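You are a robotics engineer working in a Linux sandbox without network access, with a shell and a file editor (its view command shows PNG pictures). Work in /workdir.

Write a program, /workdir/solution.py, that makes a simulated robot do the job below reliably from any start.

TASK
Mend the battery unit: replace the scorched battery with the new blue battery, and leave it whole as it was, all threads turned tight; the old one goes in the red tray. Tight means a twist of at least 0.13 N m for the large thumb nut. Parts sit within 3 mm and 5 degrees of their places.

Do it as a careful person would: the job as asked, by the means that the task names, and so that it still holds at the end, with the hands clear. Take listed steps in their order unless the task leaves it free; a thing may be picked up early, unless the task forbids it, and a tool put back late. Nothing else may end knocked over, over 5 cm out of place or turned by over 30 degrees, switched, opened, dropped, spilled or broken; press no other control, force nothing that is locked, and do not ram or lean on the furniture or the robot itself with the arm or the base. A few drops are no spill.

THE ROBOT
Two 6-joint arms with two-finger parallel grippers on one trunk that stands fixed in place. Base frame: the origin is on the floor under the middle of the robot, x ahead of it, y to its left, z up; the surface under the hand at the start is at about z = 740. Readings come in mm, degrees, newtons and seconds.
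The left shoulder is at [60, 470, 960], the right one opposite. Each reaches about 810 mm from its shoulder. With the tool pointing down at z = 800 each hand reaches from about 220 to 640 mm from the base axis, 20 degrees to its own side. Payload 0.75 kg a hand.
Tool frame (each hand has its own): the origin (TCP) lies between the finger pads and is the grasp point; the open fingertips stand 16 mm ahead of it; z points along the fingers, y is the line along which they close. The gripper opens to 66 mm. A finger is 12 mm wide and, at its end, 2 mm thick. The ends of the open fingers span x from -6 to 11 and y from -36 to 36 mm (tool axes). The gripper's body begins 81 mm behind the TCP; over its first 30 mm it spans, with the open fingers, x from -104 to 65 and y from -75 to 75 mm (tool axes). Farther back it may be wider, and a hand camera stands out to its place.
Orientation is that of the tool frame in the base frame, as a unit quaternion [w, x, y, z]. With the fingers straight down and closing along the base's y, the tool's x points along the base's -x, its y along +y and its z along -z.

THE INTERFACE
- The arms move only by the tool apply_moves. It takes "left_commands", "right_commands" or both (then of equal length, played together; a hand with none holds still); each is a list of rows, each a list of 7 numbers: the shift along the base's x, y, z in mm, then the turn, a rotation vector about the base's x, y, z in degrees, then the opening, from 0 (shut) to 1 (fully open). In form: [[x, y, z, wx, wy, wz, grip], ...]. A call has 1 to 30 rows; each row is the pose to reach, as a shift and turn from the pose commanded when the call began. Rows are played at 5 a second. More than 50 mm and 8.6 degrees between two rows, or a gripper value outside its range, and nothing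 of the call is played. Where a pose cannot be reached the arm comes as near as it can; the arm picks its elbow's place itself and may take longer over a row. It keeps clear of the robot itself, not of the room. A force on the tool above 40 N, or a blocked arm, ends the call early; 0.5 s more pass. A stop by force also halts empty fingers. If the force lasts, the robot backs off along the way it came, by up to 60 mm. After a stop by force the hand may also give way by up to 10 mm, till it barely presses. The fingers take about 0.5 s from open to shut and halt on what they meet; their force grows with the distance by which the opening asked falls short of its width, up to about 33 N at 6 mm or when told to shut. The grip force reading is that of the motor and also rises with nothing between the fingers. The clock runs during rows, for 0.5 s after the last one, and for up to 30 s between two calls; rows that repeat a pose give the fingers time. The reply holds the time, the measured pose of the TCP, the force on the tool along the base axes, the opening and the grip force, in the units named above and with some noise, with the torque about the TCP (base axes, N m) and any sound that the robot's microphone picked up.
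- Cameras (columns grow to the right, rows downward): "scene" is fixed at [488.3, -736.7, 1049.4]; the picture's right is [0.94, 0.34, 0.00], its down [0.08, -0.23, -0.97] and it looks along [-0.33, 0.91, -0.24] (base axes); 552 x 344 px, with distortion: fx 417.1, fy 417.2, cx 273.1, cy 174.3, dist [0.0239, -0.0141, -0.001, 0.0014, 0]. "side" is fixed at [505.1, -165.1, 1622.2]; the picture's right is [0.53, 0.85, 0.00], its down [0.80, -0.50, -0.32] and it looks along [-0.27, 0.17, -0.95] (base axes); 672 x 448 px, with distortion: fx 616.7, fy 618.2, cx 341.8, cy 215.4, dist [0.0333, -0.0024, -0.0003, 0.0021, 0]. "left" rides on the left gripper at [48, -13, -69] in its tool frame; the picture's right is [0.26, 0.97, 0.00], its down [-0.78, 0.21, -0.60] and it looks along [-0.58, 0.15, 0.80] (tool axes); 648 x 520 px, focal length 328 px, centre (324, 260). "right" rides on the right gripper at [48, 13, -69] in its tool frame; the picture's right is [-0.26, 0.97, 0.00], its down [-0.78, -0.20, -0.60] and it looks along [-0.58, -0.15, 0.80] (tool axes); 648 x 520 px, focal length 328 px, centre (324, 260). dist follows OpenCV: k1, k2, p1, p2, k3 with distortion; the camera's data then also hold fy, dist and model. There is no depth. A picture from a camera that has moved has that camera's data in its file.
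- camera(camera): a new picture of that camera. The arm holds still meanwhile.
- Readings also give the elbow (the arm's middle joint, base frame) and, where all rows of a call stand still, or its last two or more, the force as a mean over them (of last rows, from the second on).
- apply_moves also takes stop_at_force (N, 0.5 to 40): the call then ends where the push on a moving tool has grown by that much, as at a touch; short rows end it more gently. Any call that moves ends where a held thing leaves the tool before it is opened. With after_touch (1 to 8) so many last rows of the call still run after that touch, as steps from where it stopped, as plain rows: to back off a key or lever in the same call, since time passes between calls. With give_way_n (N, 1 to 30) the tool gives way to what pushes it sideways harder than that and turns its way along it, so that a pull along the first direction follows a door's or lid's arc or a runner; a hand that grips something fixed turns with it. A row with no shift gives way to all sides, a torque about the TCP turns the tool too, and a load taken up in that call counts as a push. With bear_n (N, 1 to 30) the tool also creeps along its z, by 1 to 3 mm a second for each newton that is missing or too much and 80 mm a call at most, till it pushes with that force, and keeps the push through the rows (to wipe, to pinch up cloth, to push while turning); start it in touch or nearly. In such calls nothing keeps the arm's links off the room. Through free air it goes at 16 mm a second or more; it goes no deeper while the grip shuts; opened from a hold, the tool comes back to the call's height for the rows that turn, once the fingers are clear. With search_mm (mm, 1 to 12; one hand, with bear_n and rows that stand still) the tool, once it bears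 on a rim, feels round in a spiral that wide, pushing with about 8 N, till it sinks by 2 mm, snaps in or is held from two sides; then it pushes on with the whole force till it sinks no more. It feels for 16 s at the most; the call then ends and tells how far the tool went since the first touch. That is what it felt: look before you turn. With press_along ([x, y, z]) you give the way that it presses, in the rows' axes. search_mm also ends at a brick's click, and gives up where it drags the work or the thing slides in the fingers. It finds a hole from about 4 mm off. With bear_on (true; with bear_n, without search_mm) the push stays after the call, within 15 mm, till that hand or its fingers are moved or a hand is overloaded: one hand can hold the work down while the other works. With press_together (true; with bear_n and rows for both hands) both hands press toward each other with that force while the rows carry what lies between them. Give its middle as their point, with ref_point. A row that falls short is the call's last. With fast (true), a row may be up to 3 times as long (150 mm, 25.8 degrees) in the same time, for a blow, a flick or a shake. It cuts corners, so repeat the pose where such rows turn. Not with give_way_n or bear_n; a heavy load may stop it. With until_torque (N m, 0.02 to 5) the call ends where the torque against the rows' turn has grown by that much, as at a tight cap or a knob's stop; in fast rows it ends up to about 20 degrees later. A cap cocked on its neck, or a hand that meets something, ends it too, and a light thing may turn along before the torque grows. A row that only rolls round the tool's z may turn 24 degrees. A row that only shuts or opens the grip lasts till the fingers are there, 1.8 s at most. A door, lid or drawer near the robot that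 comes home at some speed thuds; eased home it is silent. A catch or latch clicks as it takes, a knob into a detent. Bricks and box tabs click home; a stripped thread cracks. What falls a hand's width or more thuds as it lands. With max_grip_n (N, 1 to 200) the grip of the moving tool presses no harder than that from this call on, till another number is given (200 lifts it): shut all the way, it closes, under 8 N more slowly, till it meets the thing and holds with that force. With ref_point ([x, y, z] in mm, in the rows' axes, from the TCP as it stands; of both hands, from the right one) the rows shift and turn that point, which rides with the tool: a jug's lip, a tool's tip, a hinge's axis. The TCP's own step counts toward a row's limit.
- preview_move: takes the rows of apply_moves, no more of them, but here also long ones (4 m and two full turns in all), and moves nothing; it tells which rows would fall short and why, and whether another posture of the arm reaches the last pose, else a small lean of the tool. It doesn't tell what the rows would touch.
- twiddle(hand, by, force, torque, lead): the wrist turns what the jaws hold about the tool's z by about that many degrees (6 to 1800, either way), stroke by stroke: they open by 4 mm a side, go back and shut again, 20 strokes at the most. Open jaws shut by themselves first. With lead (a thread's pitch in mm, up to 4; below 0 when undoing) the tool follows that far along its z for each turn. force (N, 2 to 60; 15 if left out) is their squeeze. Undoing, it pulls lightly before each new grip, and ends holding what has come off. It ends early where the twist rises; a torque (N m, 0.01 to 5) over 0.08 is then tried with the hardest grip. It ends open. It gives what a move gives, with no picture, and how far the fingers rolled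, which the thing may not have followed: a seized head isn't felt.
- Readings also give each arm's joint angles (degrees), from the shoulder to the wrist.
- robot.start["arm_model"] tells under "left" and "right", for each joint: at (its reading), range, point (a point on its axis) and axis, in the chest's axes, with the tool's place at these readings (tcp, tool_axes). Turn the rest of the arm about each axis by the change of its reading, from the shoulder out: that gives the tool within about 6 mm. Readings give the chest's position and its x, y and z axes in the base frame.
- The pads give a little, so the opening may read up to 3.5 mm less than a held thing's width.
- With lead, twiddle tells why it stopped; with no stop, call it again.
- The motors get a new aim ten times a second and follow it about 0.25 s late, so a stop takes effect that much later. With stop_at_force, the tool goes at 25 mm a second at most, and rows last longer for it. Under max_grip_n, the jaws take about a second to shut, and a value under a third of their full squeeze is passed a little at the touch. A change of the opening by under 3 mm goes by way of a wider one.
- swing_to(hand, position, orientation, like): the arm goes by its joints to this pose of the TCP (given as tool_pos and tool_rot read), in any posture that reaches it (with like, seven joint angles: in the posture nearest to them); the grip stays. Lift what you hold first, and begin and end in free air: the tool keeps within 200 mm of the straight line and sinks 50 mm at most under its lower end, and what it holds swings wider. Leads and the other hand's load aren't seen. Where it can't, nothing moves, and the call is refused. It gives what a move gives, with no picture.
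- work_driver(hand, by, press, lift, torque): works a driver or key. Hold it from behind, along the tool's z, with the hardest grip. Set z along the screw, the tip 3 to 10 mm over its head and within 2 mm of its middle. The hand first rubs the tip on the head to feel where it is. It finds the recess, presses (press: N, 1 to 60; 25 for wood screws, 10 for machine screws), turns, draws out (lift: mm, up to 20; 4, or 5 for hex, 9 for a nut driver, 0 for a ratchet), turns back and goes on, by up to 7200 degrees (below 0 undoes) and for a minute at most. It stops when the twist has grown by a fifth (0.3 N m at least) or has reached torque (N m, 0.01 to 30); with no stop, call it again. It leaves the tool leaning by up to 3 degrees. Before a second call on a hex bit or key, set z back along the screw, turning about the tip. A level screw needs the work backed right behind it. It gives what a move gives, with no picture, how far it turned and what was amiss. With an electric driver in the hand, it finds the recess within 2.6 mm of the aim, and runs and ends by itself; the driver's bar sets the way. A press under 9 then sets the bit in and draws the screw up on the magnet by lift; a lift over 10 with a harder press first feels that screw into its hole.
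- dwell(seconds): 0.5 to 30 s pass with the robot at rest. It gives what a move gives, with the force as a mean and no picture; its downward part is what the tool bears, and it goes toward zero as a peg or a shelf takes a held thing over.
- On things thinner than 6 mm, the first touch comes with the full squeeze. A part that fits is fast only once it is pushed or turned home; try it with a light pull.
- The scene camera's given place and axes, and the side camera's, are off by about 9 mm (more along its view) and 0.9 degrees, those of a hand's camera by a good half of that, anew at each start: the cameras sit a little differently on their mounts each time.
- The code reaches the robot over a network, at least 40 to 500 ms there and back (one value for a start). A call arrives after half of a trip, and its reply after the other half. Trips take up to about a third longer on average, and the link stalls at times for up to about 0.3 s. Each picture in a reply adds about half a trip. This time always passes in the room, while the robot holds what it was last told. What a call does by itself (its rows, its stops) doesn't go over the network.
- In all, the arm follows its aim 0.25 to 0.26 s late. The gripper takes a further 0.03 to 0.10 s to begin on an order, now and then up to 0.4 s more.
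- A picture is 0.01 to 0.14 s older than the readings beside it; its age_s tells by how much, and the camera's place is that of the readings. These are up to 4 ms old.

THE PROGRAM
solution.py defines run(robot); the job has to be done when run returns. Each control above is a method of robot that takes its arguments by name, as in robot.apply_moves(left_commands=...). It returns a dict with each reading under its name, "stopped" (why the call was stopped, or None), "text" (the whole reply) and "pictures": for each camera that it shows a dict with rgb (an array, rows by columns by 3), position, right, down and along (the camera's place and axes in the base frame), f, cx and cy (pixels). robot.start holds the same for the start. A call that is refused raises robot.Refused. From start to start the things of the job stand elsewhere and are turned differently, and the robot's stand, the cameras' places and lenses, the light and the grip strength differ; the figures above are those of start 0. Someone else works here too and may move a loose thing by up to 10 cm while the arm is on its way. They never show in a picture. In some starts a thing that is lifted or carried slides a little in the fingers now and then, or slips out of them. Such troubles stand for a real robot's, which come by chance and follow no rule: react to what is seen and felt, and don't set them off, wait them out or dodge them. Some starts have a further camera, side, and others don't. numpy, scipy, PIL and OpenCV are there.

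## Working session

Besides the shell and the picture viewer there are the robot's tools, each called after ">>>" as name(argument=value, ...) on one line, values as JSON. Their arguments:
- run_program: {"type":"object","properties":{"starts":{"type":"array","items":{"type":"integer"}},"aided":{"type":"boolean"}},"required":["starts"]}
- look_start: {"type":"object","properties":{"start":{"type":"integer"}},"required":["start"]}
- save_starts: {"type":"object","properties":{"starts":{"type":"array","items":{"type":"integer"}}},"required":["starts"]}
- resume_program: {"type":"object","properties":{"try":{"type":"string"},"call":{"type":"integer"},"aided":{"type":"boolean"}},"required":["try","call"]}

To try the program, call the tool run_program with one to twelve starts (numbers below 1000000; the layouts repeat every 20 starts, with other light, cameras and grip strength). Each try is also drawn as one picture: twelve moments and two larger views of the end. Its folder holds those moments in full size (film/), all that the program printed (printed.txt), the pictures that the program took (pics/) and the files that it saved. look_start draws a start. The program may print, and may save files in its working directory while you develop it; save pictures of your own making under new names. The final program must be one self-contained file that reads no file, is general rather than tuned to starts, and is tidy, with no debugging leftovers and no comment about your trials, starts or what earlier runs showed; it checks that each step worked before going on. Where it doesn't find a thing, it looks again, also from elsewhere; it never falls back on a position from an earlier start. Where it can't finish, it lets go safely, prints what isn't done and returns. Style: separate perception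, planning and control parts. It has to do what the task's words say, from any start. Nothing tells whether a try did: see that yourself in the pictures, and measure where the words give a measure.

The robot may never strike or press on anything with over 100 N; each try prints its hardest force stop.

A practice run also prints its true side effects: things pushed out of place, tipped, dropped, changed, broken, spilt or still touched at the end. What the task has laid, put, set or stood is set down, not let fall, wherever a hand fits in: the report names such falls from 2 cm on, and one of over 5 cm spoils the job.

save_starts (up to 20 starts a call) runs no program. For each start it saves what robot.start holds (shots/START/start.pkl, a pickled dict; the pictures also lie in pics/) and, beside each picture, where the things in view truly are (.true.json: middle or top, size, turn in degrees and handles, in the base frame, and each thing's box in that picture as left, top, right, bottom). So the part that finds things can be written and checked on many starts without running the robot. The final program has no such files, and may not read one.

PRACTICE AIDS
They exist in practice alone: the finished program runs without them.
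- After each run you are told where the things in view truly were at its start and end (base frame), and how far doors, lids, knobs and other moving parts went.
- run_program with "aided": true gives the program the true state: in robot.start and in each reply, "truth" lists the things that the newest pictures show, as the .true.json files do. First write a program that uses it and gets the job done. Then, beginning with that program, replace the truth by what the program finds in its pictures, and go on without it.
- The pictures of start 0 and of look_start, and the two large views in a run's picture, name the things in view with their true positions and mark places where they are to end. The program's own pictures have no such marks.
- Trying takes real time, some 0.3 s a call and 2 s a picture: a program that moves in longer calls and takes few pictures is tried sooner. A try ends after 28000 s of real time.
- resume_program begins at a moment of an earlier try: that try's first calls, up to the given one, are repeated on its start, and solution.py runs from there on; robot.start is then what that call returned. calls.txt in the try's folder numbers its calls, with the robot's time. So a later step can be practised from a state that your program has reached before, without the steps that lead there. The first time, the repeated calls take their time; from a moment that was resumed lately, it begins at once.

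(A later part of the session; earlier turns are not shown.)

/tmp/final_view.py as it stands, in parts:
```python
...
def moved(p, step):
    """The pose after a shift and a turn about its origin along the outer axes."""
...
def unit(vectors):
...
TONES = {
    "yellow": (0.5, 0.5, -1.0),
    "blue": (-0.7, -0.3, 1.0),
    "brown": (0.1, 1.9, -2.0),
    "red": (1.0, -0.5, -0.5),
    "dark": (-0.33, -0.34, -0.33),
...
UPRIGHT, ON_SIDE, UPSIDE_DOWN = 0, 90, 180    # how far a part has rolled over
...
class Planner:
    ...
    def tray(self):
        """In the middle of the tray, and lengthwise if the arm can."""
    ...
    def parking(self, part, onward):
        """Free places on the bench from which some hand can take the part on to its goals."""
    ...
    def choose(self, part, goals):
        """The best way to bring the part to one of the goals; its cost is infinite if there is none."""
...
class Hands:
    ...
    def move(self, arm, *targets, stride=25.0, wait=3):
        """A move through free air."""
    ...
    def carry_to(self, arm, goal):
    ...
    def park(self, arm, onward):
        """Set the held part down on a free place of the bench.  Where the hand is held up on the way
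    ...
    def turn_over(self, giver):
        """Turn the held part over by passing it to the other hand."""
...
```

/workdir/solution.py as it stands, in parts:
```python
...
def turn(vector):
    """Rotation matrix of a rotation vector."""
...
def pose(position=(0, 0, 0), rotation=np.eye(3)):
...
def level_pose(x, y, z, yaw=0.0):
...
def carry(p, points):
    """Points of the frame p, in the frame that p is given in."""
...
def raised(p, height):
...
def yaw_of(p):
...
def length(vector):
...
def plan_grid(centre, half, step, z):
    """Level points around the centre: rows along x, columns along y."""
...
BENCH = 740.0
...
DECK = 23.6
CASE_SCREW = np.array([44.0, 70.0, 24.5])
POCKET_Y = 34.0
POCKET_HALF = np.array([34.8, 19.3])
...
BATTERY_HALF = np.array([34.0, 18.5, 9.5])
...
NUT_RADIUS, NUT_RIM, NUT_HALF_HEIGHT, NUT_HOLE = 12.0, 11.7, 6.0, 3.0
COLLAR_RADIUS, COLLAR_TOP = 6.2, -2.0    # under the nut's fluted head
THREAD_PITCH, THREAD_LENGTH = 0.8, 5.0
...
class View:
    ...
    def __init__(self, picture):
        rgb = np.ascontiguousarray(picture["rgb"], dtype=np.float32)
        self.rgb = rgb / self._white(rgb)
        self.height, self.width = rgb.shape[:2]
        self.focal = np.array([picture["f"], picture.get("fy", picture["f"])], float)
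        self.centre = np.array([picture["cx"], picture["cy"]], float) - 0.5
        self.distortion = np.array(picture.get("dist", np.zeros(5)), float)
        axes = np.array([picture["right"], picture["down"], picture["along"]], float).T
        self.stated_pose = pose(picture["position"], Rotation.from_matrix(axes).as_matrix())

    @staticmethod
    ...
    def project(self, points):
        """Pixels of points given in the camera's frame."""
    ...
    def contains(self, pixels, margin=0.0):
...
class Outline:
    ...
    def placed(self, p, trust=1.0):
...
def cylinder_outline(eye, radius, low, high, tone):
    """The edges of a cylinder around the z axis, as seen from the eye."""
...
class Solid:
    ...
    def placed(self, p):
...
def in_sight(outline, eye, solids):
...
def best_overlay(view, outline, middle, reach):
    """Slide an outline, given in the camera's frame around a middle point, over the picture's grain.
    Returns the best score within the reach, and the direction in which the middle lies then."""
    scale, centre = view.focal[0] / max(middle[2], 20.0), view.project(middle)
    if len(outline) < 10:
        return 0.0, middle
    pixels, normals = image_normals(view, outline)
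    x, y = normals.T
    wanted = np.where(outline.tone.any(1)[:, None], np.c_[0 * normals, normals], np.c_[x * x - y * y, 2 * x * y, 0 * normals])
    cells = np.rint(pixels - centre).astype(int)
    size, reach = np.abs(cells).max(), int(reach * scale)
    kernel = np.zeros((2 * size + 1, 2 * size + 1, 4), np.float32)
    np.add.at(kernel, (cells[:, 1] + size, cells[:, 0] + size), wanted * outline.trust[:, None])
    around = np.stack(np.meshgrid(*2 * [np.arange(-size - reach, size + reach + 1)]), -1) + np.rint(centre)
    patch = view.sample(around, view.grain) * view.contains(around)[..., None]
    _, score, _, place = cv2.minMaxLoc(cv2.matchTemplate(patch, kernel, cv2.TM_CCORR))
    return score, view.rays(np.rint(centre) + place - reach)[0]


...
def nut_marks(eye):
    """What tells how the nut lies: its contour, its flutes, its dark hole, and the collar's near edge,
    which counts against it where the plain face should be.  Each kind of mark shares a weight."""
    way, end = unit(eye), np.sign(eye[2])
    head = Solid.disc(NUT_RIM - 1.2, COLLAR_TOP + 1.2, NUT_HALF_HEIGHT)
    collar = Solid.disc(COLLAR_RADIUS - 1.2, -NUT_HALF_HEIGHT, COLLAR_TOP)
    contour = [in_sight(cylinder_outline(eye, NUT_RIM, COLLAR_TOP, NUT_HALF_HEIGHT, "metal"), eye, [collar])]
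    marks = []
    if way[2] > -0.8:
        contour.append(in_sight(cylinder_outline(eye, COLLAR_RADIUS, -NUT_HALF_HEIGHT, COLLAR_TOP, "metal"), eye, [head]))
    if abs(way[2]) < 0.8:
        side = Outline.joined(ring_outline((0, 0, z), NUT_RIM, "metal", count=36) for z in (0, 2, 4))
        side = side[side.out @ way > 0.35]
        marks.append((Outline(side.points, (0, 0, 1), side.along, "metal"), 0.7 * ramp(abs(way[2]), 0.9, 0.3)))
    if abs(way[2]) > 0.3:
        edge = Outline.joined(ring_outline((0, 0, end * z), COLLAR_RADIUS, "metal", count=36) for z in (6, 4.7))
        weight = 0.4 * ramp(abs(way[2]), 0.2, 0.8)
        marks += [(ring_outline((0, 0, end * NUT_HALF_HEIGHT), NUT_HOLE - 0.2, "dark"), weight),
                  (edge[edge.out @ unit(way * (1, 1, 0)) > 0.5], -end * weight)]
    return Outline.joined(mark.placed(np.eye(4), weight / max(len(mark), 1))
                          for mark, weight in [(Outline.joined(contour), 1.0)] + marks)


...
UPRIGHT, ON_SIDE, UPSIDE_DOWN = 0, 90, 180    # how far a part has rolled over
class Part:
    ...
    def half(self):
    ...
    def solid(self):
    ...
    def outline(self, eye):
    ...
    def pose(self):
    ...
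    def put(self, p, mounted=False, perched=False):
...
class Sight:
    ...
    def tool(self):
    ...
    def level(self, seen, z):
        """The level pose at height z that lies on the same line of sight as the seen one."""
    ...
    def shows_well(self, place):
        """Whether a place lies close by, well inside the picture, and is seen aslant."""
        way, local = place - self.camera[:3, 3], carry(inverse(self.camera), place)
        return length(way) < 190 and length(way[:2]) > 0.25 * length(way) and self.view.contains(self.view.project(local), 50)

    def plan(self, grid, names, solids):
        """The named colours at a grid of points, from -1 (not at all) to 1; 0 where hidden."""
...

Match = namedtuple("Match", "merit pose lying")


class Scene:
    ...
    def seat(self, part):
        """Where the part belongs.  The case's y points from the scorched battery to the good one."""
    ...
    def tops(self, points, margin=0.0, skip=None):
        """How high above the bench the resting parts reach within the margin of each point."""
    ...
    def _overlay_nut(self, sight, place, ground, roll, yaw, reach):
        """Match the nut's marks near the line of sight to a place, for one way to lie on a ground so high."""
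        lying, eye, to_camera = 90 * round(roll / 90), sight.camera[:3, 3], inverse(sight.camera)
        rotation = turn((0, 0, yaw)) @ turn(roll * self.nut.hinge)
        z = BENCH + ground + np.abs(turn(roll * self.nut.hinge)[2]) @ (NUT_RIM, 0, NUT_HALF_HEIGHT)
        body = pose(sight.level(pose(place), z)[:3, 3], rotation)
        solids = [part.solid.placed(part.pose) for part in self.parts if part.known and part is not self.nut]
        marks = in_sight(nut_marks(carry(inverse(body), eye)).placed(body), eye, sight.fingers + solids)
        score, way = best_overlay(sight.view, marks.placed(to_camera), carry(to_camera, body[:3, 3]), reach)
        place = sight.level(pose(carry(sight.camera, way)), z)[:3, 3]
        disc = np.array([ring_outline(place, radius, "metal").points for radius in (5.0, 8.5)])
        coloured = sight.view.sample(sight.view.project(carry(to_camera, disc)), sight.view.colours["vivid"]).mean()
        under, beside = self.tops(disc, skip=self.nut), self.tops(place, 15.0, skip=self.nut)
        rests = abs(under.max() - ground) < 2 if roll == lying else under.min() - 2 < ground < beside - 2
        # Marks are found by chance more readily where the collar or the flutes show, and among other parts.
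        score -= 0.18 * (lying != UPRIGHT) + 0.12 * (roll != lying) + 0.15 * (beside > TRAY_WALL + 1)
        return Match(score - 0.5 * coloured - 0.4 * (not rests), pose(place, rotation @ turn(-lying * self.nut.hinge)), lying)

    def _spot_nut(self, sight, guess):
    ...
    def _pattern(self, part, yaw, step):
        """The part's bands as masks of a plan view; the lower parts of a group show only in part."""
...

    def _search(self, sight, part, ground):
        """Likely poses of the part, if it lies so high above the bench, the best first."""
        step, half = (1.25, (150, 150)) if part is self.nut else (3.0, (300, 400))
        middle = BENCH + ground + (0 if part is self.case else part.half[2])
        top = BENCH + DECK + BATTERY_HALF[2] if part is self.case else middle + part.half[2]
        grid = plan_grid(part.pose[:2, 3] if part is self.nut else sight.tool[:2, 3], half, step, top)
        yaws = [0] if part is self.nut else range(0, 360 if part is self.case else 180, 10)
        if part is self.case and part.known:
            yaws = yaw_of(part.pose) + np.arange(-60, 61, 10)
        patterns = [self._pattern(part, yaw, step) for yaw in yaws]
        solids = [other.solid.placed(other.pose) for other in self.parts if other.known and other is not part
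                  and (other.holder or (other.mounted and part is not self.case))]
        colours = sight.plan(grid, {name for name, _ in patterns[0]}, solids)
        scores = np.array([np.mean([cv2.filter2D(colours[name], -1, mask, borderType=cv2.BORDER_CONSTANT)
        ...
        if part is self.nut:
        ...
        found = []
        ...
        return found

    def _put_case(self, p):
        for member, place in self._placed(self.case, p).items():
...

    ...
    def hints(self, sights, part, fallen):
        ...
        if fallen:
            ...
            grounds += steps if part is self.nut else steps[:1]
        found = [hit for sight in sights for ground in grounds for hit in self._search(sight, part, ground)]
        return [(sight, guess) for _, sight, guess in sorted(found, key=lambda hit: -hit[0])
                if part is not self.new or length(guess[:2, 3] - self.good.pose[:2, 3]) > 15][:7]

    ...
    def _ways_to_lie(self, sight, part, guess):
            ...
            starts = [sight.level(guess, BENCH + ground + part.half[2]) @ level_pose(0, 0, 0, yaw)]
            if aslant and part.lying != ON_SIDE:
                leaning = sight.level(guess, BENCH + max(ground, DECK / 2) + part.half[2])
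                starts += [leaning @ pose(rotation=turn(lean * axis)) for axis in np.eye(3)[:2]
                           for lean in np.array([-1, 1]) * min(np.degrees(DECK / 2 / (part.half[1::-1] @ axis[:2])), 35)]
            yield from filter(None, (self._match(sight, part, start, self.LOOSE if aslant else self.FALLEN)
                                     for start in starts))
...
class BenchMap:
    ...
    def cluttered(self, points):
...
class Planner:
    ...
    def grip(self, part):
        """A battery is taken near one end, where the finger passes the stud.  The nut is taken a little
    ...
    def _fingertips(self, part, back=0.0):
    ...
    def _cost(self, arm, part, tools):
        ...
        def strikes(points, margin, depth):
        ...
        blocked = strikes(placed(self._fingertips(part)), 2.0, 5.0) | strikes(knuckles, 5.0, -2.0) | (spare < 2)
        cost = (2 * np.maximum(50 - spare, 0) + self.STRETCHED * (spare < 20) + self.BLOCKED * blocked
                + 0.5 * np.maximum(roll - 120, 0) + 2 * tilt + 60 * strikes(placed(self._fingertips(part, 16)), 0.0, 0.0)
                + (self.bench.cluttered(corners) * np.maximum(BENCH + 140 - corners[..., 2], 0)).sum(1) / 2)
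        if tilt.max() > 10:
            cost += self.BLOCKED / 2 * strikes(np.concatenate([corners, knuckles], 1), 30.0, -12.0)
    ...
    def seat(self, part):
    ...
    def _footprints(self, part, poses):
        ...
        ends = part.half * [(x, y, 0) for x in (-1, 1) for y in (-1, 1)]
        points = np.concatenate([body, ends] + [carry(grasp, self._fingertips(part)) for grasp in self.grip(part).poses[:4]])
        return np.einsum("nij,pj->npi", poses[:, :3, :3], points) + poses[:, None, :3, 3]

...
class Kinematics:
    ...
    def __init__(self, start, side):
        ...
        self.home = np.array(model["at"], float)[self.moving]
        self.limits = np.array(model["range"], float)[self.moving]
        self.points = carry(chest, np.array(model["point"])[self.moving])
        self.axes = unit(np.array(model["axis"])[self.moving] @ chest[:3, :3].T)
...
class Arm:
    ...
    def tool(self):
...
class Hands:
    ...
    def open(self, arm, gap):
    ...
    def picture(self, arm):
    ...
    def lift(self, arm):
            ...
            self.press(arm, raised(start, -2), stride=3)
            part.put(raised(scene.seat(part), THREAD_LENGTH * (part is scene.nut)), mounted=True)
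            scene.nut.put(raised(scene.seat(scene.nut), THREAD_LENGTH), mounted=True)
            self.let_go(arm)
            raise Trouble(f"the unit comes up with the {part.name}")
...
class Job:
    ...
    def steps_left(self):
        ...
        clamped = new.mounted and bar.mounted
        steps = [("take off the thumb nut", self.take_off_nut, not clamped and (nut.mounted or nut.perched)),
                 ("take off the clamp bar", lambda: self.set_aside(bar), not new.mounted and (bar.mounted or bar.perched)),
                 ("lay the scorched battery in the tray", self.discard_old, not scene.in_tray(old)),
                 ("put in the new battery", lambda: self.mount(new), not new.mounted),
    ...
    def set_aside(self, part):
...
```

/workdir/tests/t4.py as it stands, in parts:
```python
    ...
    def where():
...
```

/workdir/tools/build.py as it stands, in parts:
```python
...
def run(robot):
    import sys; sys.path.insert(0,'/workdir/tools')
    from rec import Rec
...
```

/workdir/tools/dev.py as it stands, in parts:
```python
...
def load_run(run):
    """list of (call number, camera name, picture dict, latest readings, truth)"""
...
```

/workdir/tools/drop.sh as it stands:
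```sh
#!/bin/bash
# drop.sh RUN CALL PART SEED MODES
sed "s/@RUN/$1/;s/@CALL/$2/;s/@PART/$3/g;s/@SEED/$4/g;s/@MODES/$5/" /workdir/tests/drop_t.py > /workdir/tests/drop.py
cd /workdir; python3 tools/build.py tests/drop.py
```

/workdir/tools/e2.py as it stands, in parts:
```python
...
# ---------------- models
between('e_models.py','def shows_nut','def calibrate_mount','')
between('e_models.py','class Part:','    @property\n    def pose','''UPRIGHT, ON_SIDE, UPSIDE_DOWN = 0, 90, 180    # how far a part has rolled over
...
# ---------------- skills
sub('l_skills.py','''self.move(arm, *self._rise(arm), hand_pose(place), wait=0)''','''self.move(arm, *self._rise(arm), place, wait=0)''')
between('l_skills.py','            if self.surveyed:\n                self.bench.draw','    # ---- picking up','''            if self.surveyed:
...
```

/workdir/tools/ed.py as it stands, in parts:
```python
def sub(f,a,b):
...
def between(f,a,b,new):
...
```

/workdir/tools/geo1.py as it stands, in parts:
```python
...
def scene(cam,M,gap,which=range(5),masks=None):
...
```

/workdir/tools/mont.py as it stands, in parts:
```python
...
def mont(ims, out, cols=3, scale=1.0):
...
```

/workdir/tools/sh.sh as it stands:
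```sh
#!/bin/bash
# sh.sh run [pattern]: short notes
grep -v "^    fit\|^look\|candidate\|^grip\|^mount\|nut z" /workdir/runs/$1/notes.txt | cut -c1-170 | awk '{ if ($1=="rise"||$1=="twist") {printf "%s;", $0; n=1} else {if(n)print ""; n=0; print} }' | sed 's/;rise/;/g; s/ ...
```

```bash
cd /workdir/tools && cat ed.py && grep -n "stated_pose\|\.limits\|CASE_SCREW" *.py ../tests/*.py | head; cat > /tmp/e1.py <<'E'
import sys; sys.path.insert(0,'/workdir/tools')
from ed import *
sub('b_shapes','CASE_SCREW = np.array([44.0, 70.0, 24.5])\n','')
sub('c_view','''        axes = np.array([picture["right"], picture["down"], picture["along"]], float).T
        self.stated_pose = pose(picture["position"], Rotation.from_matrix(axes).as_matrix())
''','')
sub('k_arm','''        self.limits = np.array(model["range"], float)[self.moving]
''','')
sub('d_fit','''    wanted = np.where(outline.tone.any(1)[:, None], np.c_[0 * normals, normals], np.c_[x * x - y * y, 2 * x * y, 0 * normals])
''','''    one_way, either_way = np.c_[0 * normals, normals], np.c_[x * x - y * y, 2 * x * y, 0 * normals]
    wanted = np.where(outline.tone.any(1)[:, None], one_way, either_way)
''')
sub('e_models','''        contour.append(in_sight(cylinder_outline(eye, COLLAR_RADIUS, -NUT_HALF_HEIGHT, COLLAR_TOP, "metal"), eye, [head]))
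''','''        below = cylinder_outline(eye, COLLAR_RADIUS, -NUT_HALF_HEIGHT, COLLAR_TOP, "metal")
        contour.append(in_sight(below, eye, [head]))
''')
sub('f_scene','''        return length(way) < 190 and length(way[:2]) > 0.25 * length(way) and self.view.contains(self.view.project(local), 50)
''','''        return (length(way) < 190 and length(way[:2]) > 0.25 * length(way)
                and self.view.contains(self.view.project(local), 50))
''')
sub('f_scene','''        return Match(score - 0.5 * coloured - 0.4 * (not rests), pose(place, rotation @ turn(-lying * self.nut.hinge)), lying)
''','''        score -= 0.5 * coloured + 0.4 * (not rests)
        return Match(score, pose(place, rotation @ turn(-lying * self.nut.hinge)), lying)
''')
between('f_scene','    def _search(self, sight, part, ground):','    def _put_case(self, p):','''    def _scores(self, sight, part, grid, yaws):
        """How well the part's pattern, at each of the yaws, matches the picture all over a level grid."""
        patterns = [self._pattern(part, yaw, length(grid[0, 1] - grid[0, 0])) for yaw in yaws]
        solids = [other.solid.placed(other.pose) for other in self.parts if other.known and other is not part
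                  and (other.holder or (other.mounted and part is not self.case))]
        colours = sight.plan(grid, {name for name, _ in patterns[0]}, solids)
        return np.array([np.mean([cv2.filter2D(colours[name], -1, mask, borderType=cv2.BORDER_CONSTANT)
                                  for name, mask in pattern], 0) for pattern in patterns])

    def _search(self, sight, part, ground):
        """Likely poses of the part, each with its worth, if it lies so high above the bench."""
        if part is self.case:
            z, top = BENCH, BENCH + DECK + BATTERY_HALF[2]
            yaws = yaw_of(part.pose) + np.arange(-60, 61, 10) if part.known else np.arange(0, 360, 10)
        else:
            z = BENCH + ground + part.half[2]
            top, yaws = z + part.half[2], np.arange(0, 180, 10)
        grid = plan_grid(sight.tool[:2, 3], (300, 400), 3.0, top)
        return [(score, level_pose(*place, z, yaws[k]))
                for score, k, place in peaks(self._scores(sight, part, grid, yaws), grid, 3)]

    def _search_nut(self, sight, nut, ground):
        """The same for the nut, around where it was.  A ring of edges is a weak sign, so its marks decide."""
        z = BENCH + ground + NUT_HALF_HEIGHT
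        grid = plan_grid(nut.pose[:2, 3], (150, 150), 1.25, z + NUT_HALF_HEIGHT)
        scores = self._scores(sight, nut, grid, [0]) * (np.abs(self.tops(grid, skip=nut) - ground) < 5)
        ways = [(UPRIGHT, 0)] + [(ON_SIDE, yaw) for yaw in range(0, 180, 30) if ground == 0]
        guesses = [level_pose(*place, z) for _, _, place in peaks(scores, grid, 5)]
        return [(max(self._overlay_nut(sight, guess[:3, 3], ground, *way, 6.0).merit for way in ways), guess)
                for guess in guesses]

''')
sub('f_scene','''        found = [hit for sight in sights for ground in grounds for hit in self._search(sight, part, ground)]
        return [(sight, guess) for _, sight, guess in sorted(found, key=lambda hit: -hit[0])
''','''        search = self._search_nut if part is self.nut else self._search
        found = [(worth, sight, guess) for sight in sights for ground in grounds
                 for worth, guess in search(sight, part, ground)]
        return [(sight, guess) for _, sight, guess in sorted(found, key=lambda hit: -hit[0])
''')
sub('f_scene','''Match = namedtuple("Match", "merit pose lying")
''','''def peaks(scores, grid, count):
    """The best few scores of some layers over a grid, well apart; each with its layer and its place."""
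    found = []
    while scores.max() > 0.3 and len(found) < count:
        layer, row, column = np.unravel_index(scores.argmax(), scores.shape)
        found.append((scores.max(), layer, grid[row, column, :2]))
        scores = scores * (np.linalg.norm(grid - grid[row, column], axis=2) > 25)
    return found


Match = namedtuple("Match", "merit pose lying")
''')
sub('f_scene','''            if aslant and part.lying != ON_SIDE:
                leaning = sight.level(guess, BENCH + max(ground, DECK / 2) + part.half[2])
                starts += [leaning @ pose(rotation=turn(lean * axis)) for axis in np.eye(3)[:2]
                           for lean in np.array([-1, 1]) * min(np.degrees(DECK / 2 / (part.half[1::-1] @ axis[:2])), 35)]
''','''            if aslant and part.lying != ON_SIDE:    # it may lean on the case's edge, by any of its sides
                middle = sight.level(guess, BENCH + max(ground, DECK / 2) + part.half[2])
                pitch, roll = np.minimum(np.degrees(DECK / (2 * part.half[:2])), 35)
                starts += [middle @ pose(rotation=turn(lean))
                           for lean in ((-roll, 0, 0), (roll, 0, 0), (0, -pitch, 0), (0, pitch, 0))]
''')
sub('h_plan','''        points = np.concatenate([body, ends] + [carry(grasp, self._fingertips(part)) for grasp in self.grip(part).poses[:4]])
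''','''        tips = [carry(grasp, self._fingertips(part)) for grasp in self.grip(part).poses[:4]]
        points = np.concatenate([body, ends] + tips)
''')
sub('h_plan','''        cost = (2 * np.maximum(50 - spare, 0) + self.STRETCHED * (spare < 20) + self.BLOCKED * blocked
                + 0.5 * np.maximum(roll - 120, 0) + 2 * tilt + 60 * strikes(placed(self._fingertips(part, 16)), 0.0, 0.0)
                + (self.bench.cluttered(corners) * np.maximum(BENCH + 140 - corners[..., 2], 0)).sum(1) / 2)
''','''        grazing = strikes(placed(self._fingertips(part, 16)), 0.0, 0.0)
        low_over_clutter = (self.bench.cluttered(corners) * np.maximum(BENCH + 140 - corners[..., 2], 0)).sum(1)
        cost = (2 * np.maximum(50 - spare, 0) + self.STRETCHED * (spare < 20) + 0.5 * np.maximum(roll - 120, 0)
                + 2 * tilt + self.BLOCKED * blocked + 60 * grazing + low_over_clutter / 2)
''')
sub('l_skills','''            part.put(raised(scene.seat(part), THREAD_LENGTH * (part is scene.nut)), mounted=True)
            scene.nut.put(raised(scene.seat(scene.nut), THREAD_LENGTH), mounted=True)
''','''            scene.bar.put(scene.seat(scene.bar), mounted=True)    # only the nut's thread can hold it so
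            scene.nut.put(raised(scene.seat(scene.nut), THREAD_LENGTH), mounted=True)
''')
sub('n_job','''        steps = [("take off the thumb nut", self.take_off_nut, not clamped and (nut.mounted or nut.perched)),
                 ("take off the clamp bar", lambda: self.set_aside(bar), not new.mounted and (bar.mounted or bar.perched)),
''','''        nut_on, bar_on = nut.mounted or nut.perched, bar.mounted or bar.perched
        steps = [("take off the thumb nut", self.take_off_nut, nut_on and not clamped),
                 ("take off the clamp bar", lambda: self.set_aside(bar), bar_on and not new.mounted),
''')
E
python3 /tmp/e1.py; cd ..; python3 tools/build.py final;  awk 'length>120{print FILENAME": "FNR": "length}' solution.py; python3 tools/build.py; cat tests/debug.py tests/drop_t.py | head -80
```

```text
def sub(f,a,b):
    f='/workdir/src/'+f if '/' not in f else f
    s=open(f).read(); assert s.count(a)==1,(f,a,s.count(a)); open(f,'w').write(s.replace(a,b))
def between(f,a,b,new):
    f='/workdir/src/'+f if '/' not in f else f
    s=open(f).read(); assert s.count(a)==1,(f,a,s.count(a)); i=s.index(a); j=s.index(b,i) if b else len(s); open(f,'w').write(s[:i]+new+s[j:])
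ortho.py:8:    im=(np.clip(v.sample(v.project(carry(inverse(v.stated_pose),P))),0,1)[...,::-1]**.6*255).astype(np.uint8).copy()
t2.py:28:print(k.hand_length,k.span,k.limits)
solution.py: 520: 126
solution.py: 608: 122
solution.py: 767: 126
solution.py: 960: 126
solution.py: 1069: 121
solution.py: 1274: 121
solution.py: 1297: 125
solution.py: 2324: 123
import pickle,builtins
NOTES=[]
def _fmt(a):
    if isinstance(a,(float,np.floating)): return '%.2f'%a
    if isinstance(a,tuple): return '('+' '.join(map(_fmt,a))+')'
    return str(a)
def note(*a): NOTES.append(' '.join(map(_fmt,a)))
def print(*a): note('!!',*a); builtins.print(*a)
_PK=('lying','rest','known','mounted','perched','in_hand','sits_well'); _AK=('mount','error','sag','lead','aim','grip')
def snapshot(job):
    r=job.hands.rig.robot; h=job.hands
    S=dict(start={k:v for k,v in getattr(job,'first',r.start).items() if k!='pictures'},arms=[{k:getattr(a,k) for k in _AK} for a in job.arms],
        parts=[({k:getattr(p,k) for k in _PK},p.holder and p.holder.side) for p in job.scene.parts],bare=h.bench.bare,clutter=h.bench.clutter,
        resting=[a.side for a in h.resting],calibrated=[a.side for a in h.calibrated],surveyed=h.surveyed,cov=job.scene.registration.covariance)
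    pickle.dump(S,open('snap_%d.pkl'%(len(r.log)-1),'wb'))
def restore(robot,f):
    S=pickle.load(open(f,'rb')); now=robot.start; robot.start=S['start']; job=Job(robot); job.first=S['start']; h=job.hands; h.rig.readings=now
    A={a.side:a for a in job.arms}
    for a,d in zip(job.arms,S['arms']): a.__dict__.update(d)
    for p,(d,s) in zip(job.scene.parts,S['parts']): p.__dict__.update(d); p.holder=A.get(s)
    h.bench.bare,h.bench.clutter,h.surveyed=S['bare'],S['clutter'],S['surveyed']; h.resting={A[s] for s in S['resting']}; h.calibrated={A[s] for s in S['calibrated']}
    h.bench.front=h.bench.grid[np.argmax(h.bench.bare.mean(1)>0.3*h.bench.bare.mean(1).max()),0,0]
    job.scene.registration.covariance=S['cov']; job.scene.registration.looked_from={a:a.tool for a in job.arms}
    return job

def _attempt(job,name,step):
    for k in range(6):
        try:
            if k: job.free_hands(); job.find_parts()
            note('==',name,k,'call',len(job.hands.rig.robot.log)-1); step(); return True
        except job.troubles as t: print(name,t)
    return False
Job.attempt=_attempt; Job.find_again=Job.find_parts
def run(robot):
    job=restore(robot,'/workdir/runs/@RUN/snap_@CALL.pkl'); h=job.hands; sc=job.scene; part=getattr(sc,'@PART'); rng=np.random.default_rng(@SEED)
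    key={'nut':'nut','old':'scorch','new':'blue batt','bar':'clamp'}['@PART']
    def true():
        T=[t for t in robot.log[-1][2].get('truth') or [] if key in t['name'] and 'centre' in t and length(np.array(t['centre'])-sc.good.pose[:3,3])>9]
        return (T[0]['centre'],T[0].get('tilt',0)) if T else None
    ident=Scene.identify
    def identify(self,sight,p,e):
        r=ident(self,sight,p,e); note('VERDICT',p.name,r,p.lying,p.perched,p.pose[:3,3].round(),round(tilt_of(p.pose)),'truth',true(),'call',len(robot.log)-1); return r
    Scene.identify=identify
    if @SEED<0 or @SEED>99:
        def latest():
            for n,k,r in reversed(robot.log):
                T=[t for t in r.get('truth') or [] if key in t['name'] and 'centre' in t] if n=='camera' else []
                if T: return T[0]
        def aided(self,sight,p,e):
            t=latest(); tilt=t.get('tilt',0); p.lying=0 if tilt<45 else 180 if tilt>135 else 90; a=max(abs(tilt-p.lying),1)
            M=[self._match(sight,p,level_pose(*t['centre'],y),(2,2,1,a,a,12)) for l,y in p.ways if l==p.lying]; M=[m for m in M if m]
            note('AIDED',t['centre'],tilt,len(M),'call',len(robot.log)-1)
            return self._take(sight,p,max(M,key=lambda m:m.merit).pose if M else level_pose(*t['centre']))
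        Scene.identify=aided
        Scene.hints=lambda self,sights,p,fallen:[(sights[-1],level_pose(*latest()['centre']))]
        insp=Hands.inspect
        def inspect(self,p,e):
            arm,tool=self.planner.close_view(p,e[:3,3]); arm.grip=1.0
            for a in (120,240):
                t=pose(e[:3,3])@level_pose(0,0,0,a)@inverse(pose(e[:3,3]))@tool
                if abs(arm.roll_at(t))<165 and t[0,3]>240: self.approach(arm,t); self.scene.track(self.picture(arm),self.scene.case)
            return insp(self,p,e)
        Hands.inspect=inspect
    for mode in @MODES:
        def get(): job.fetch(part,job.planner.seat(part))
        if not job.attempt('get',get): break
        arm=part.holder; c=sc.case.pose[:3,3]; side=np.sign(arm.kinematics.shoulder[1])
        try:
            if mode[0]=='i':
                part.lying=UPSIDE_DOWN; h.turn_over(arm); arm=part.holder; h.park(arm,job.planner.seat(part))
            elif mode[0]=='b':
                m=job.planner.choose(part,job.planner.parking(part,job.planner.seat(part))); p=m.goal[:3,3].copy(); p[0]=max(p[0],h.bench.front+100)
                if length(p[:2]-sc.tray.pose[:2,3])<130: p[:2]=c[0]-30,c[1]+170
                h.carry_to(arm,pose(p,part.pose[:3,:3])); h.move(arm,raised(arm.tool,25))
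                tilt=float(mode[1:]); ax=np.cross((0,0,1),unit((arm.tool[:3,3]-arm.kinematics.shoulder)*(1,1,0))); h.move(arm,raised(arm.tool,max(tilt-50,0))); h.move(arm,moved(arm.tool,np.r_[0,0,0,-tilt*ax]),stride=8)
            else:
                dx,dy=eval(mode[1:]); p=carry(sc.case.pose,(dx,dy,0)); h.carry_to(arm,pose(p,part.pose[:3,:3]))
                h.move(arm,raised(arm.tool,max(BENCH+59+part.half[2]-part.pose[2,3],0)))
            h.open(arm,66); h.rig.call('dwell',seconds=1); part.lose(); note('DROPPED',mode,part.pose[:3,3])
            h.move(arm,hand_pose(arm.tool[:3,3]+(0,0,50),yaw_of(arm.tool)+180))Traceback (most recent call last):
  File "/tmp/e1.py", line 3, in <module>
    sub('b_shapes','CASE_SCREW = np.array([44.0, 70.0, 24.5])\n','')
    ~~~^^^^^^^^^^^^^^^^^^^^^^^^^^^^^^^^^^^^^^^^^^^^^^^^^^^^^^^^^^^^^
  File "/workdir/tools/ed.py", line 3, in sub
    s=open(f).read(); assert s.count(a)==1,(f,a,s.count(a)); open(f,'w').write(s.replace(a,b))
      ~~~~^^^
FileNotFoundError: [Errno 2] No such file or directory: '/workdir/src/b_shapes'
```

```bash
cd /workdir/tools && sed -i -E "s/(sub|between)\('([a-z]_[a-z]+)'/\1('\2.py'/" /tmp/e1.py && python3 /tmp/e1.py; cd ..; python3 tools/build.py final;  awk 'length>120{print FILENAME": "FNR": "length}' solution.py; python3 -c "import ast;ast.parse(open('solution.py').read())"; grep "==" runs/048_start2{2,3,7,8}/notes.txt | cut -c1-110; tools/drop.sh 048_start28 130 new 1 "['i','b50','u-30,-20','u0,-80','b60']"
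```

```text
runs/048_start22/notes.txt:== take off the thumb nut call 17 t 26.00
runs/048_start22/notes.txt:== take off the clamp bar call 90 t 176.80
runs/048_start22/notes.txt:== lay the scorched battery in the tray call 109 t 216.20
runs/048_start22/notes.txt:== put in the new battery call 130 t 259.10
runs/048_start22/notes.txt:== put in the new battery call 155 t 319.20
runs/048_start22/notes.txt:== put on the clamp bar call 179 t 380.20
runs/048_start22/notes.txt:== put on the thumb nut call 210 t 443.00
runs/048_start22/notes.txt:== turn the thumb nut tight call 235 t 495.10
runs/048_start23/notes.txt:== take off the thumb nut call 17 t 23.10
runs/048_start23/notes.txt:== take off the clamp bar call 90 t 162.60
runs/048_start23/notes.txt:== lay the scorched battery in the tray call 108 t 193.90
runs/048_start23/notes.txt:== put in the new battery call 126 t 226.20
runs/048_start23/notes.txt:== put in the new battery call 134 t 246.30
runs/048_start23/notes.txt:== put on the clamp bar call 182 t 347.50
runs/048_start23/notes.txt:== put on the thumb nut call 204 t 387.80
runs/048_start23/notes.txt:== turn the thumb nut tight call 230 t 442.70
runs/048_start27/notes.txt:== take off the thumb nut call 17 t 24.70
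runs/048_start27/notes.txt:== take off the clamp bar call 93 t 173.60
runs/048_start27/notes.txt:== lay the scorched battery in the tray call 112 t 208.00
runs/048_start27/notes.txt:== put in the new battery call 130 t 243.30
runs/048_start27/notes.txt:== put on the clamp bar call 182 t 347.30
runs/048_start27/notes.txt:== put on the clamp bar call 200 t 384.50
runs/048_start27/notes.txt:== put on the thumb nut call 229 t 451.10
runs/048_start27/notes.txt:== turn the thumb nut tight call 261 t 518.50
runs/048_start28/notes.txt:== take off the thumb nut call 17 t 26.80
runs/048_start28/notes.txt:== take off the clamp bar call 89 t 176.30
runs/048_start28/notes.txt:== lay the scorched battery in the tray call 108 t 215.60
runs/048_start28/notes.txt:== put in the new battery call 129 t 258.80
runs/048_start28/notes.txt:== put on the clamp bar call 178 t 365.10
runs/048_start28/notes.txt:== put on the thumb nut call 204 t 420.70
runs/048_start28/notes.txt:== turn the thumb nut tight call 235 t 491.40
```

```bash
cd /workdir && tools/drop.sh 048_start28 129 new 1 "['i','b50','u-30,-20','u0,-80','b60']"
```

```text
(no output)
```

>>> resume_program(try="048_start28", call=129, aided=true)

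```text
start 28: the program ran to its end; ended at 896 s after 239 calls; force stops 0; side effects: bu pack1 is still touched; picture: runs/049_start28/film.png
truly, at the start (base frame, mm): blue battery middle [365.0, -6.0, 763.0], turned -90.0 degrees; blue battery middle [335.0, 160.0, 749.0], turned -28.0 degrees; yellow clamp bar middle [365.0, -40.0, 778.0], turned -90.0 degrees; large thumb nut middle [365.0, -40.0, 789.0], turned -90.0 degrees; scorched battery middle [365.0, -74.0, 763.0], turned -90.0 degrees; red tray top [331.0, -219.0, 744.0], turned -76.0 degrees; red tray middle [331.0, -219.0, 753.0], turned -76.0 degrees; battery unit case middle [365.0, -40.0, 765.0], turned -90.0 degrees; insulating tape middle [495.0, 40.0, 749.0], turned -90.0 degrees; parts bin middle [590.0, -100.0, 802.0], turned -90.0 degrees; red plug middle [401.0, -410.0, 746.0], turned -90.0 degrees; pencil middle [585.0, -245.0, 744.0], turned 8.0 degrees; red lead middle [315.0, -460.0, 743.0]
truly, at the end (base frame, mm): blue battery middle [364.0, -6.0, 763.0], turned -90.0 degrees; blue battery middle [263.0, -11.0, 782.0], turned 168.0 degrees; yellow clamp bar middle [296.0, -369.0, 745.0], turned -180.0 degrees; large thumb nut middle [275.0, -129.0, 746.0], turned -42.0 degrees; scorched battery middle [332.0, -220.0, 753.0], turned -107.0 degrees; red tray top [331.0, -222.0, 744.0], turned -78.0 degrees; battery unit case middle [364.0, -40.0, 765.0], turned -90.0 degrees; insulating tape middle [495.0, 40.0, 749.0], turned -90.0 degrees; red tray middle [331.0, -222.0, 753.0], turned -78.0 degrees; steel parts dish middle [570.0, 150.0, 761.0], turned -90.0 degrees; parts bin middle [590.0, -100.0, 802.0], turned -90.0 degrees; cell tester middle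 [545.0, 330.0, 754.0], turned -96.0 degrees; red plug middle [401.0, -410.0, 746.0], turned -90.0 degrees
truly, parts that move: cell tester's contact clip turns from 0 (shut) to 100 (open) degrees: -0 at the start, -0 to -0 on the way, -0 at the end; tester's TEST key slides from 0 (shut) to 2 (open) mm: -0 at the start, -0 to -0 on the way, -0 at the end
the new battery isn't seen in the other hand
get the new battery isn't seen in the other hand
get the new battery isn't where it was
```

```bash
cd /workdir && tools/sh.sh 049_start28 | head -120
```

```text
== get 0 call 0
fetch new battery 0 left True 63 roll -68.00 tilt 0.00
at new battery [ 0.28 -0.7   0.55  0.05  0.39  0.13]
in hand [19.4  -0.17 13.54] [-0.16 -0.56] 36.20
park new battery [-100.    50.     9.5] 92.50 79.96
down new battery -0.46 -0.40
fetch new battery 0 right False 18 roll 25.00 tilt 0.00
at new battery [ 0.   -0.33 -1.3   0.17  0.16 -0.04]
in hand [18.63 -0.07 12.1 ] [-0.01  0.21] 36.20
take over 55 call 41 False
!! the new battery isn't seen in the other hand
== find 0 call 46
== get 0 call 46
fetch new battery 180 right True 59 roll -52.00 tilt 0.37
take over 55 call 54 False
!! get the new battery isn't seen in the other hand
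in hand [19.41 -0.1  12.6 ] [-0.17 -0.39] 36.20
park new battery [-110.     0.     9.5] 0.05 73.74
down new battery -0.90 -0.91
   identify new battery []
VERDICT new battery False 90 False [260. -40. 750.] 0 truth ([253.0, -40.0, 749.0] 0) call 70
!! get the new battery isn't where it was
inspect right new battery [257.18 -40.64 749.5 ] call 79
   identify new battery [(0, 138.42, [259.0, -40.0, 749.0]), (0, 126.58, [259.0, -40.0, 749.0]), (180, 55.68, [261.0, -40.0, 749.0]), (180, 42.26, [261.0, -40.0, 749.0])]
VERDICT new battery True 0 False [259. -41. 750.] 0 truth ([253.0, -40.0, 749.0] 0) call 79
== get 2 call 79
fetch new battery 0 right False 29 roll -63.00 tilt 0.00
at new battery [-0.05  0.23 -0.96  0.12 -0.4   0.28]
in hand [18.99 -0.13 12.82] [0.1  0.52] 36.20
DROPPED b50 [316.97 -29.01 831.31]
== find 0 call 99
inspect left new battery [265.86   1.72 749.5 ] call 108
   identify new battery [(0, 147.43, [267.0, 2.0, 749.0]), (0, 145.9, [267.0, 2.0, 749.0]), (180, 79.45, [268.0, 2.0, 748.0]), (180, 77.87, [268.0, 2.0, 748.0])]
VERDICT new battery True 0 False [267.   3. 750.] 0 truth ([261.0, 3.0, 749.0] 0) call 108
== get 0 call 108
fetch new battery 0 right False 27 roll -32.00 tilt 0.00
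at new battery [ 0.03  0.04 -0.05 -0.08  0.1  -0.07]
in hand [19.05 -0.13 13.37] [0.81 0.56] 36.20
DROPPED u-30,-20 [338.83 -62.27 809.08]
== find 0 call 124
inspect right new battery [339.66 -62.87 773.1 ] call 132
   identify new battery [(0, 147.87, [340.0, -63.0, 773.0]), (0, 142.01, [340.0, -63.0, 773.0]), (0, 141.58, [340.0, -63.0, 773.0]), (180, 79.85, [340.0, -63.0, 773.0])]
VERDICT new battery True 0 True [340. -63. 773.] 1 truth ([334.0, -62.0, 773.0] 0) call 132
== get 0 call 132
fetch new battery 0 right True 76 roll -22.00 tilt 0.91
at new battery [-0.42  0.86 -0.08  0.13  0.21 -0.11]
in hand [19.31 -0.37 13.47] [0.34 0.36] 36.20
park new battery [-110.     0.     9.5] 63.61 75.21
down new battery -1.22 -1.07
fetch new battery 0 right False 22 roll -2.00 tilt 0.00
at new battery [-0.21  0.51  0.55  0.04  0.07 -0.2 ]
in hand [20.71 -0.23 14.45] [-0.34  0.08] 36.20
DROPPED u0,-80 [ 370.53 -118.99  811.25]
== find 0 call 165
inspect right new battery [ 358.76 -135.75  773.1 ] call 173
   identify new battery [(0, 116.06, [378.0, -139.0, 751.0]), (0, 115.63, [378.0, -139.0, 751.0]), (0, 113.24, [378.0, -139.0, 751.0]), (0, 108.67, [377.0, -139.0, 752.0]
VERDICT new battery True 0 False [ 378. -139.  750.] 0 truth ([373.0, -138.0, 749.0] 0) call 173
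== get 0 call 173
drag new battery [40.  0.  0.]
inspect right new battery [ 418.45 -138.58  749.5 ] call 179
   identify new battery [(0, 132.46, [413.0, -136.0, 751.0]), (0, 132.27, [413.0, -136.0, 751.0]), (0, 125.14, [413.0, -136.0, 751.0]), (0, 124.36, [413.0, -136.0, 751.0]
VERDICT new battery True 0 False [ 414. -135.  750.] 0 truth ([407.0, -135.0, 749.0] 0) call 179
fetch new battery 0 right False 101 roll -42.00 tilt 0.00
at new battery [ 0.3   0.19  0.81  0.07 -0.02 -0.16]
in hand [19.18 -0.24 13.45] [0.96 0.51] 36.20
DROPPED b60 [315.94  -4.32 840.67]
== find 0 call 197
inspect right new battery [286.53 -12.6  749.5 ] call 205
   identify new battery [(0, 129.78, [288.0, -13.0, 750.0]), (0, 128.11, [288.0, -13.0, 750.0]), (0, 120.43, [288.0, -13.0, 750.0]), (0, 119.49, [288.0, -13.0, 750.0])]
VERDICT new battery True 0 False [289. -12. 750.] 0 truth ([283.0, -12.0, 749.0] 0) call 205
== get 0 call 205
fetch new battery 0 left True 69 roll -37.00 tilt 0.00
at new battery [-0.28  0.23 -0.44 -0.02 -0.69  0.16]
in hand [18.87  0.03 12.81] [-0.1   0.35] 36.20
park new battery [-100.    30.     9.5] 77.54 69.85
down new battery -0.08 0.03
fetch new battery 0 right False 20 roll 12.00 tilt 0.00
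at new battery [-0.95 -0.45 -1.33  0.06  0.07  0.11]
in hand [18.23 -0.08 11.76] [0.2  0.13] 36.20
```

View /workdir/runs/049_start28/film.png

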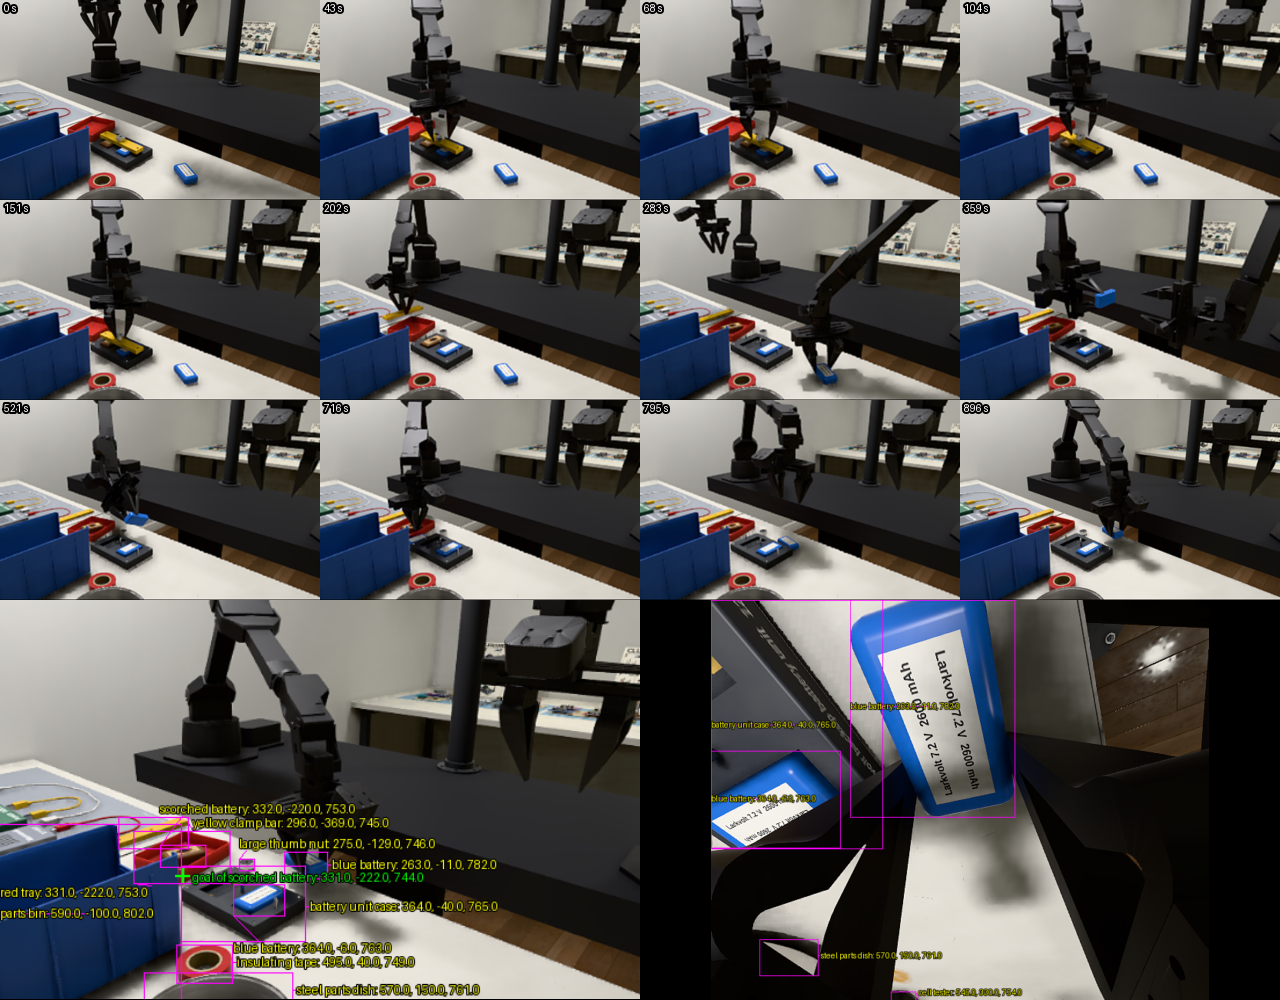

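```bash
cd /workdir && grep -B3 -A1 "take over" runs/049_start28/notes.txt | cut -c1-200; cd tools; python3 - <<'E'
from dev import *
L,P=load_run('../runs/049_start28')
ims=[cv2.imread(p['file']) for i,c,p,l,t in P if i in (41,54)]
mont(ims,'../view/a.jpg',2,1)
E
```

```text
    fit case 0 0.96 94 [-0.17  0.51 -0.33 -0.02  0.08  0.08] [0.38 0.15 0.52] 1.14
in hand [18.63 -0.07 12.1 ] [-0.01  0.21] 36.20
    fit new battery 180 0.42 61 [-0.48 -1.76  2.17  1.06 -3.45 -1.06] [0.24 0.15 0.89] 1.24
take over 55 call 41 False
!! the new battery isn't seen in the other hand
--
== get 0 call 46
fetch new battery 180 right True 59 roll -52.00 tilt 0.37
    fit new battery 180 0.44 63 [-1.18 -1.22  1.99  0.91 -3.97 -1.05] [0.22 0.15 0.82] 1.39
take over 55 call 54 False
!! get the new battery isn't seen in the other hand
```

View /workdir/view/a.jpg

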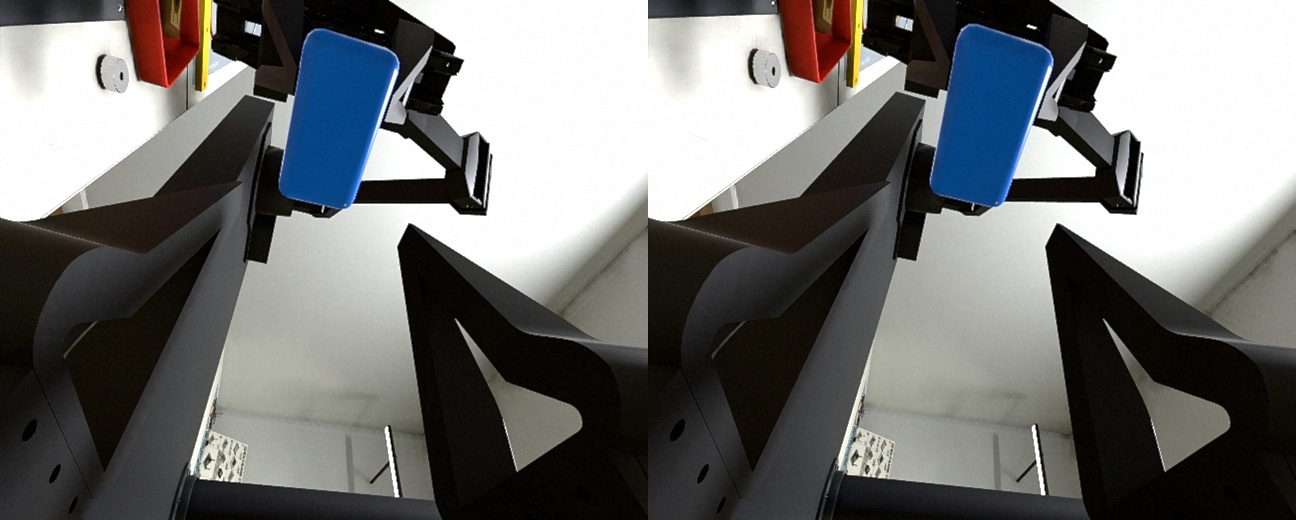

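```bash
cd /workdir && python3 - <<'E'
import sys; sys.path.insert(0,'tools')
from ed import *
sub('/workdir/tests/drop_t.py',"part.lying=UPSIDE_DOWN; h.turn_over(arm); arm=part.holder; h.park(arm,job.planner.seat(part))",
"""o=part._outline; part._outline=lambda eye: o(eye)[(o(eye).tone!=TONES['light']).any(1)]
                part.lying=UPSIDE_DOWN; h.turn_over(arm); arm=part.holder; h.park(arm,job.planner.seat(part)); part._outline=o""")
sub('/workdir/tests/drop_t.py',"            else:\n                dx,dy","""            elif mode[0]=='s':
                m=job.planner.choose(part,job.planner.parking(part,job.planner.seat(part))); p=m.goal[:3,3].copy(); p[0]=max(p[0],h.bench.front+90)
                if length(p[:2]-sc.tray.pose[:2,3])<130: p[:2]=c[0]-30,c[1]+170
                h.carry_to(arm,pose(p,part.pose[:3,:3])); h.move(arm,raised(arm.tool,45))
                ax=arm.tool[:3,0]; out=np.cross((0,0,1),unit((arm.tool[:3,3]-arm.kinematics.shoulder)*(1,1,0))); h.move(arm,moved(arm.tool,np.r_[0,0,0,-float(mode[1:])*ax*np.sign(ax@out)]),stride=8)
                h.move(arm,raised(arm.tool,BENCH+52-part.pose[2,3]),stride=8)
            else:
                dx,dy""")
E
tools/drop.sh 048_start28 129 new 1 "['i','s55','s60','u-55,30','u-50,-60']"
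```

```text
(no output)
```

>>> resume_program(try="048_start28", call=129, aided=true)

```text
start 28: the program ran to its end; ended at 478 s after 81 calls; force stops 0; side effects: none; picture: runs/050_start28/film.png
truly, at the start (base frame, mm): blue battery middle [365.0, -6.0, 763.0], turned -90.0 degrees; blue battery middle [335.0, 160.0, 749.0], turned -28.0 degrees; yellow clamp bar middle [365.0, -40.0, 778.0], turned -90.0 degrees; large thumb nut middle [365.0, -40.0, 789.0], turned -90.0 degrees; scorched battery middle [365.0, -74.0, 763.0], turned -90.0 degrees; red tray top [331.0, -219.0, 744.0], turned -76.0 degrees; red tray middle [331.0, -219.0, 753.0], turned -76.0 degrees; battery unit case middle [365.0, -40.0, 765.0], turned -90.0 degrees; insulating tape middle [495.0, 40.0, 749.0], turned -90.0 degrees; parts bin middle [590.0, -100.0, 802.0], turned -90.0 degrees; red plug middle [401.0, -410.0, 746.0], turned -90.0 degrees; pencil middle [585.0, -245.0, 744.0], turned 8.0 degrees; red lead middle [315.0, -460.0, 743.0]
truly, at the end (base frame, mm): blue battery middle [364.0, -6.0, 763.0], turned -90.0 degrees; blue battery middle [254.0, -43.0, 749.0], turned -180.0 degrees; yellow clamp bar middle [296.0, -369.0, 745.0], turned -180.0 degrees; large thumb nut middle [275.0, -129.0, 746.0], turned -42.0 degrees; scorched battery middle [332.0, -219.0, 753.0], turned -106.0 degrees; red tray top [331.0, -218.0, 744.0], turned -76.0 degrees; battery unit case middle [364.0, -40.0, 765.0], turned -90.0 degrees; red tray middle [331.0, -218.0, 753.0], turned -76.0 degrees; insulating tape middle [495.0, 40.0, 749.0], turned -90.0 degrees; cell tester's contact clip middle [515.0, 333.0, 770.0], turned to -0.0 degrees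 (shut 0.0, open 100.0); tester's TEST key middle [525.0, 307.0, 764.0], slid to -0.0 (shut 0.0, open 2.0); cell tester middle [545.0, 330.0, 754.0], turned -96.0 degrees; parts bin middle [590.0, -100.0, 802.0], turned -90.0 degrees; red plug middle [401.0, -410.0, 746.0], turned -90.0 degrees; pencil middle [585.0, -245.0, 744.0], turned 8.0 degrees; steel parts dish middle [570.0, 150.0, 761.0], turned -90.0 degrees
truly, parts that move: cell tester's contact clip turns from 0 (shut) to 100 (open) degrees: -0 at the start, -0 to -0 on the way, -0 at the end; tester's TEST key slides from 0 (shut) to 2 (open) mm: -0 at the start, -0 to -0 on the way, -0 at the end
get no hand can bring the new battery to its place
get no hand can bring the new battery to its place
get no hand can bring the new battery to its place
get no hand can bring the new battery to its place
get no hand can bring the new battery to its place
get no hand can bring the new battery to its place
```

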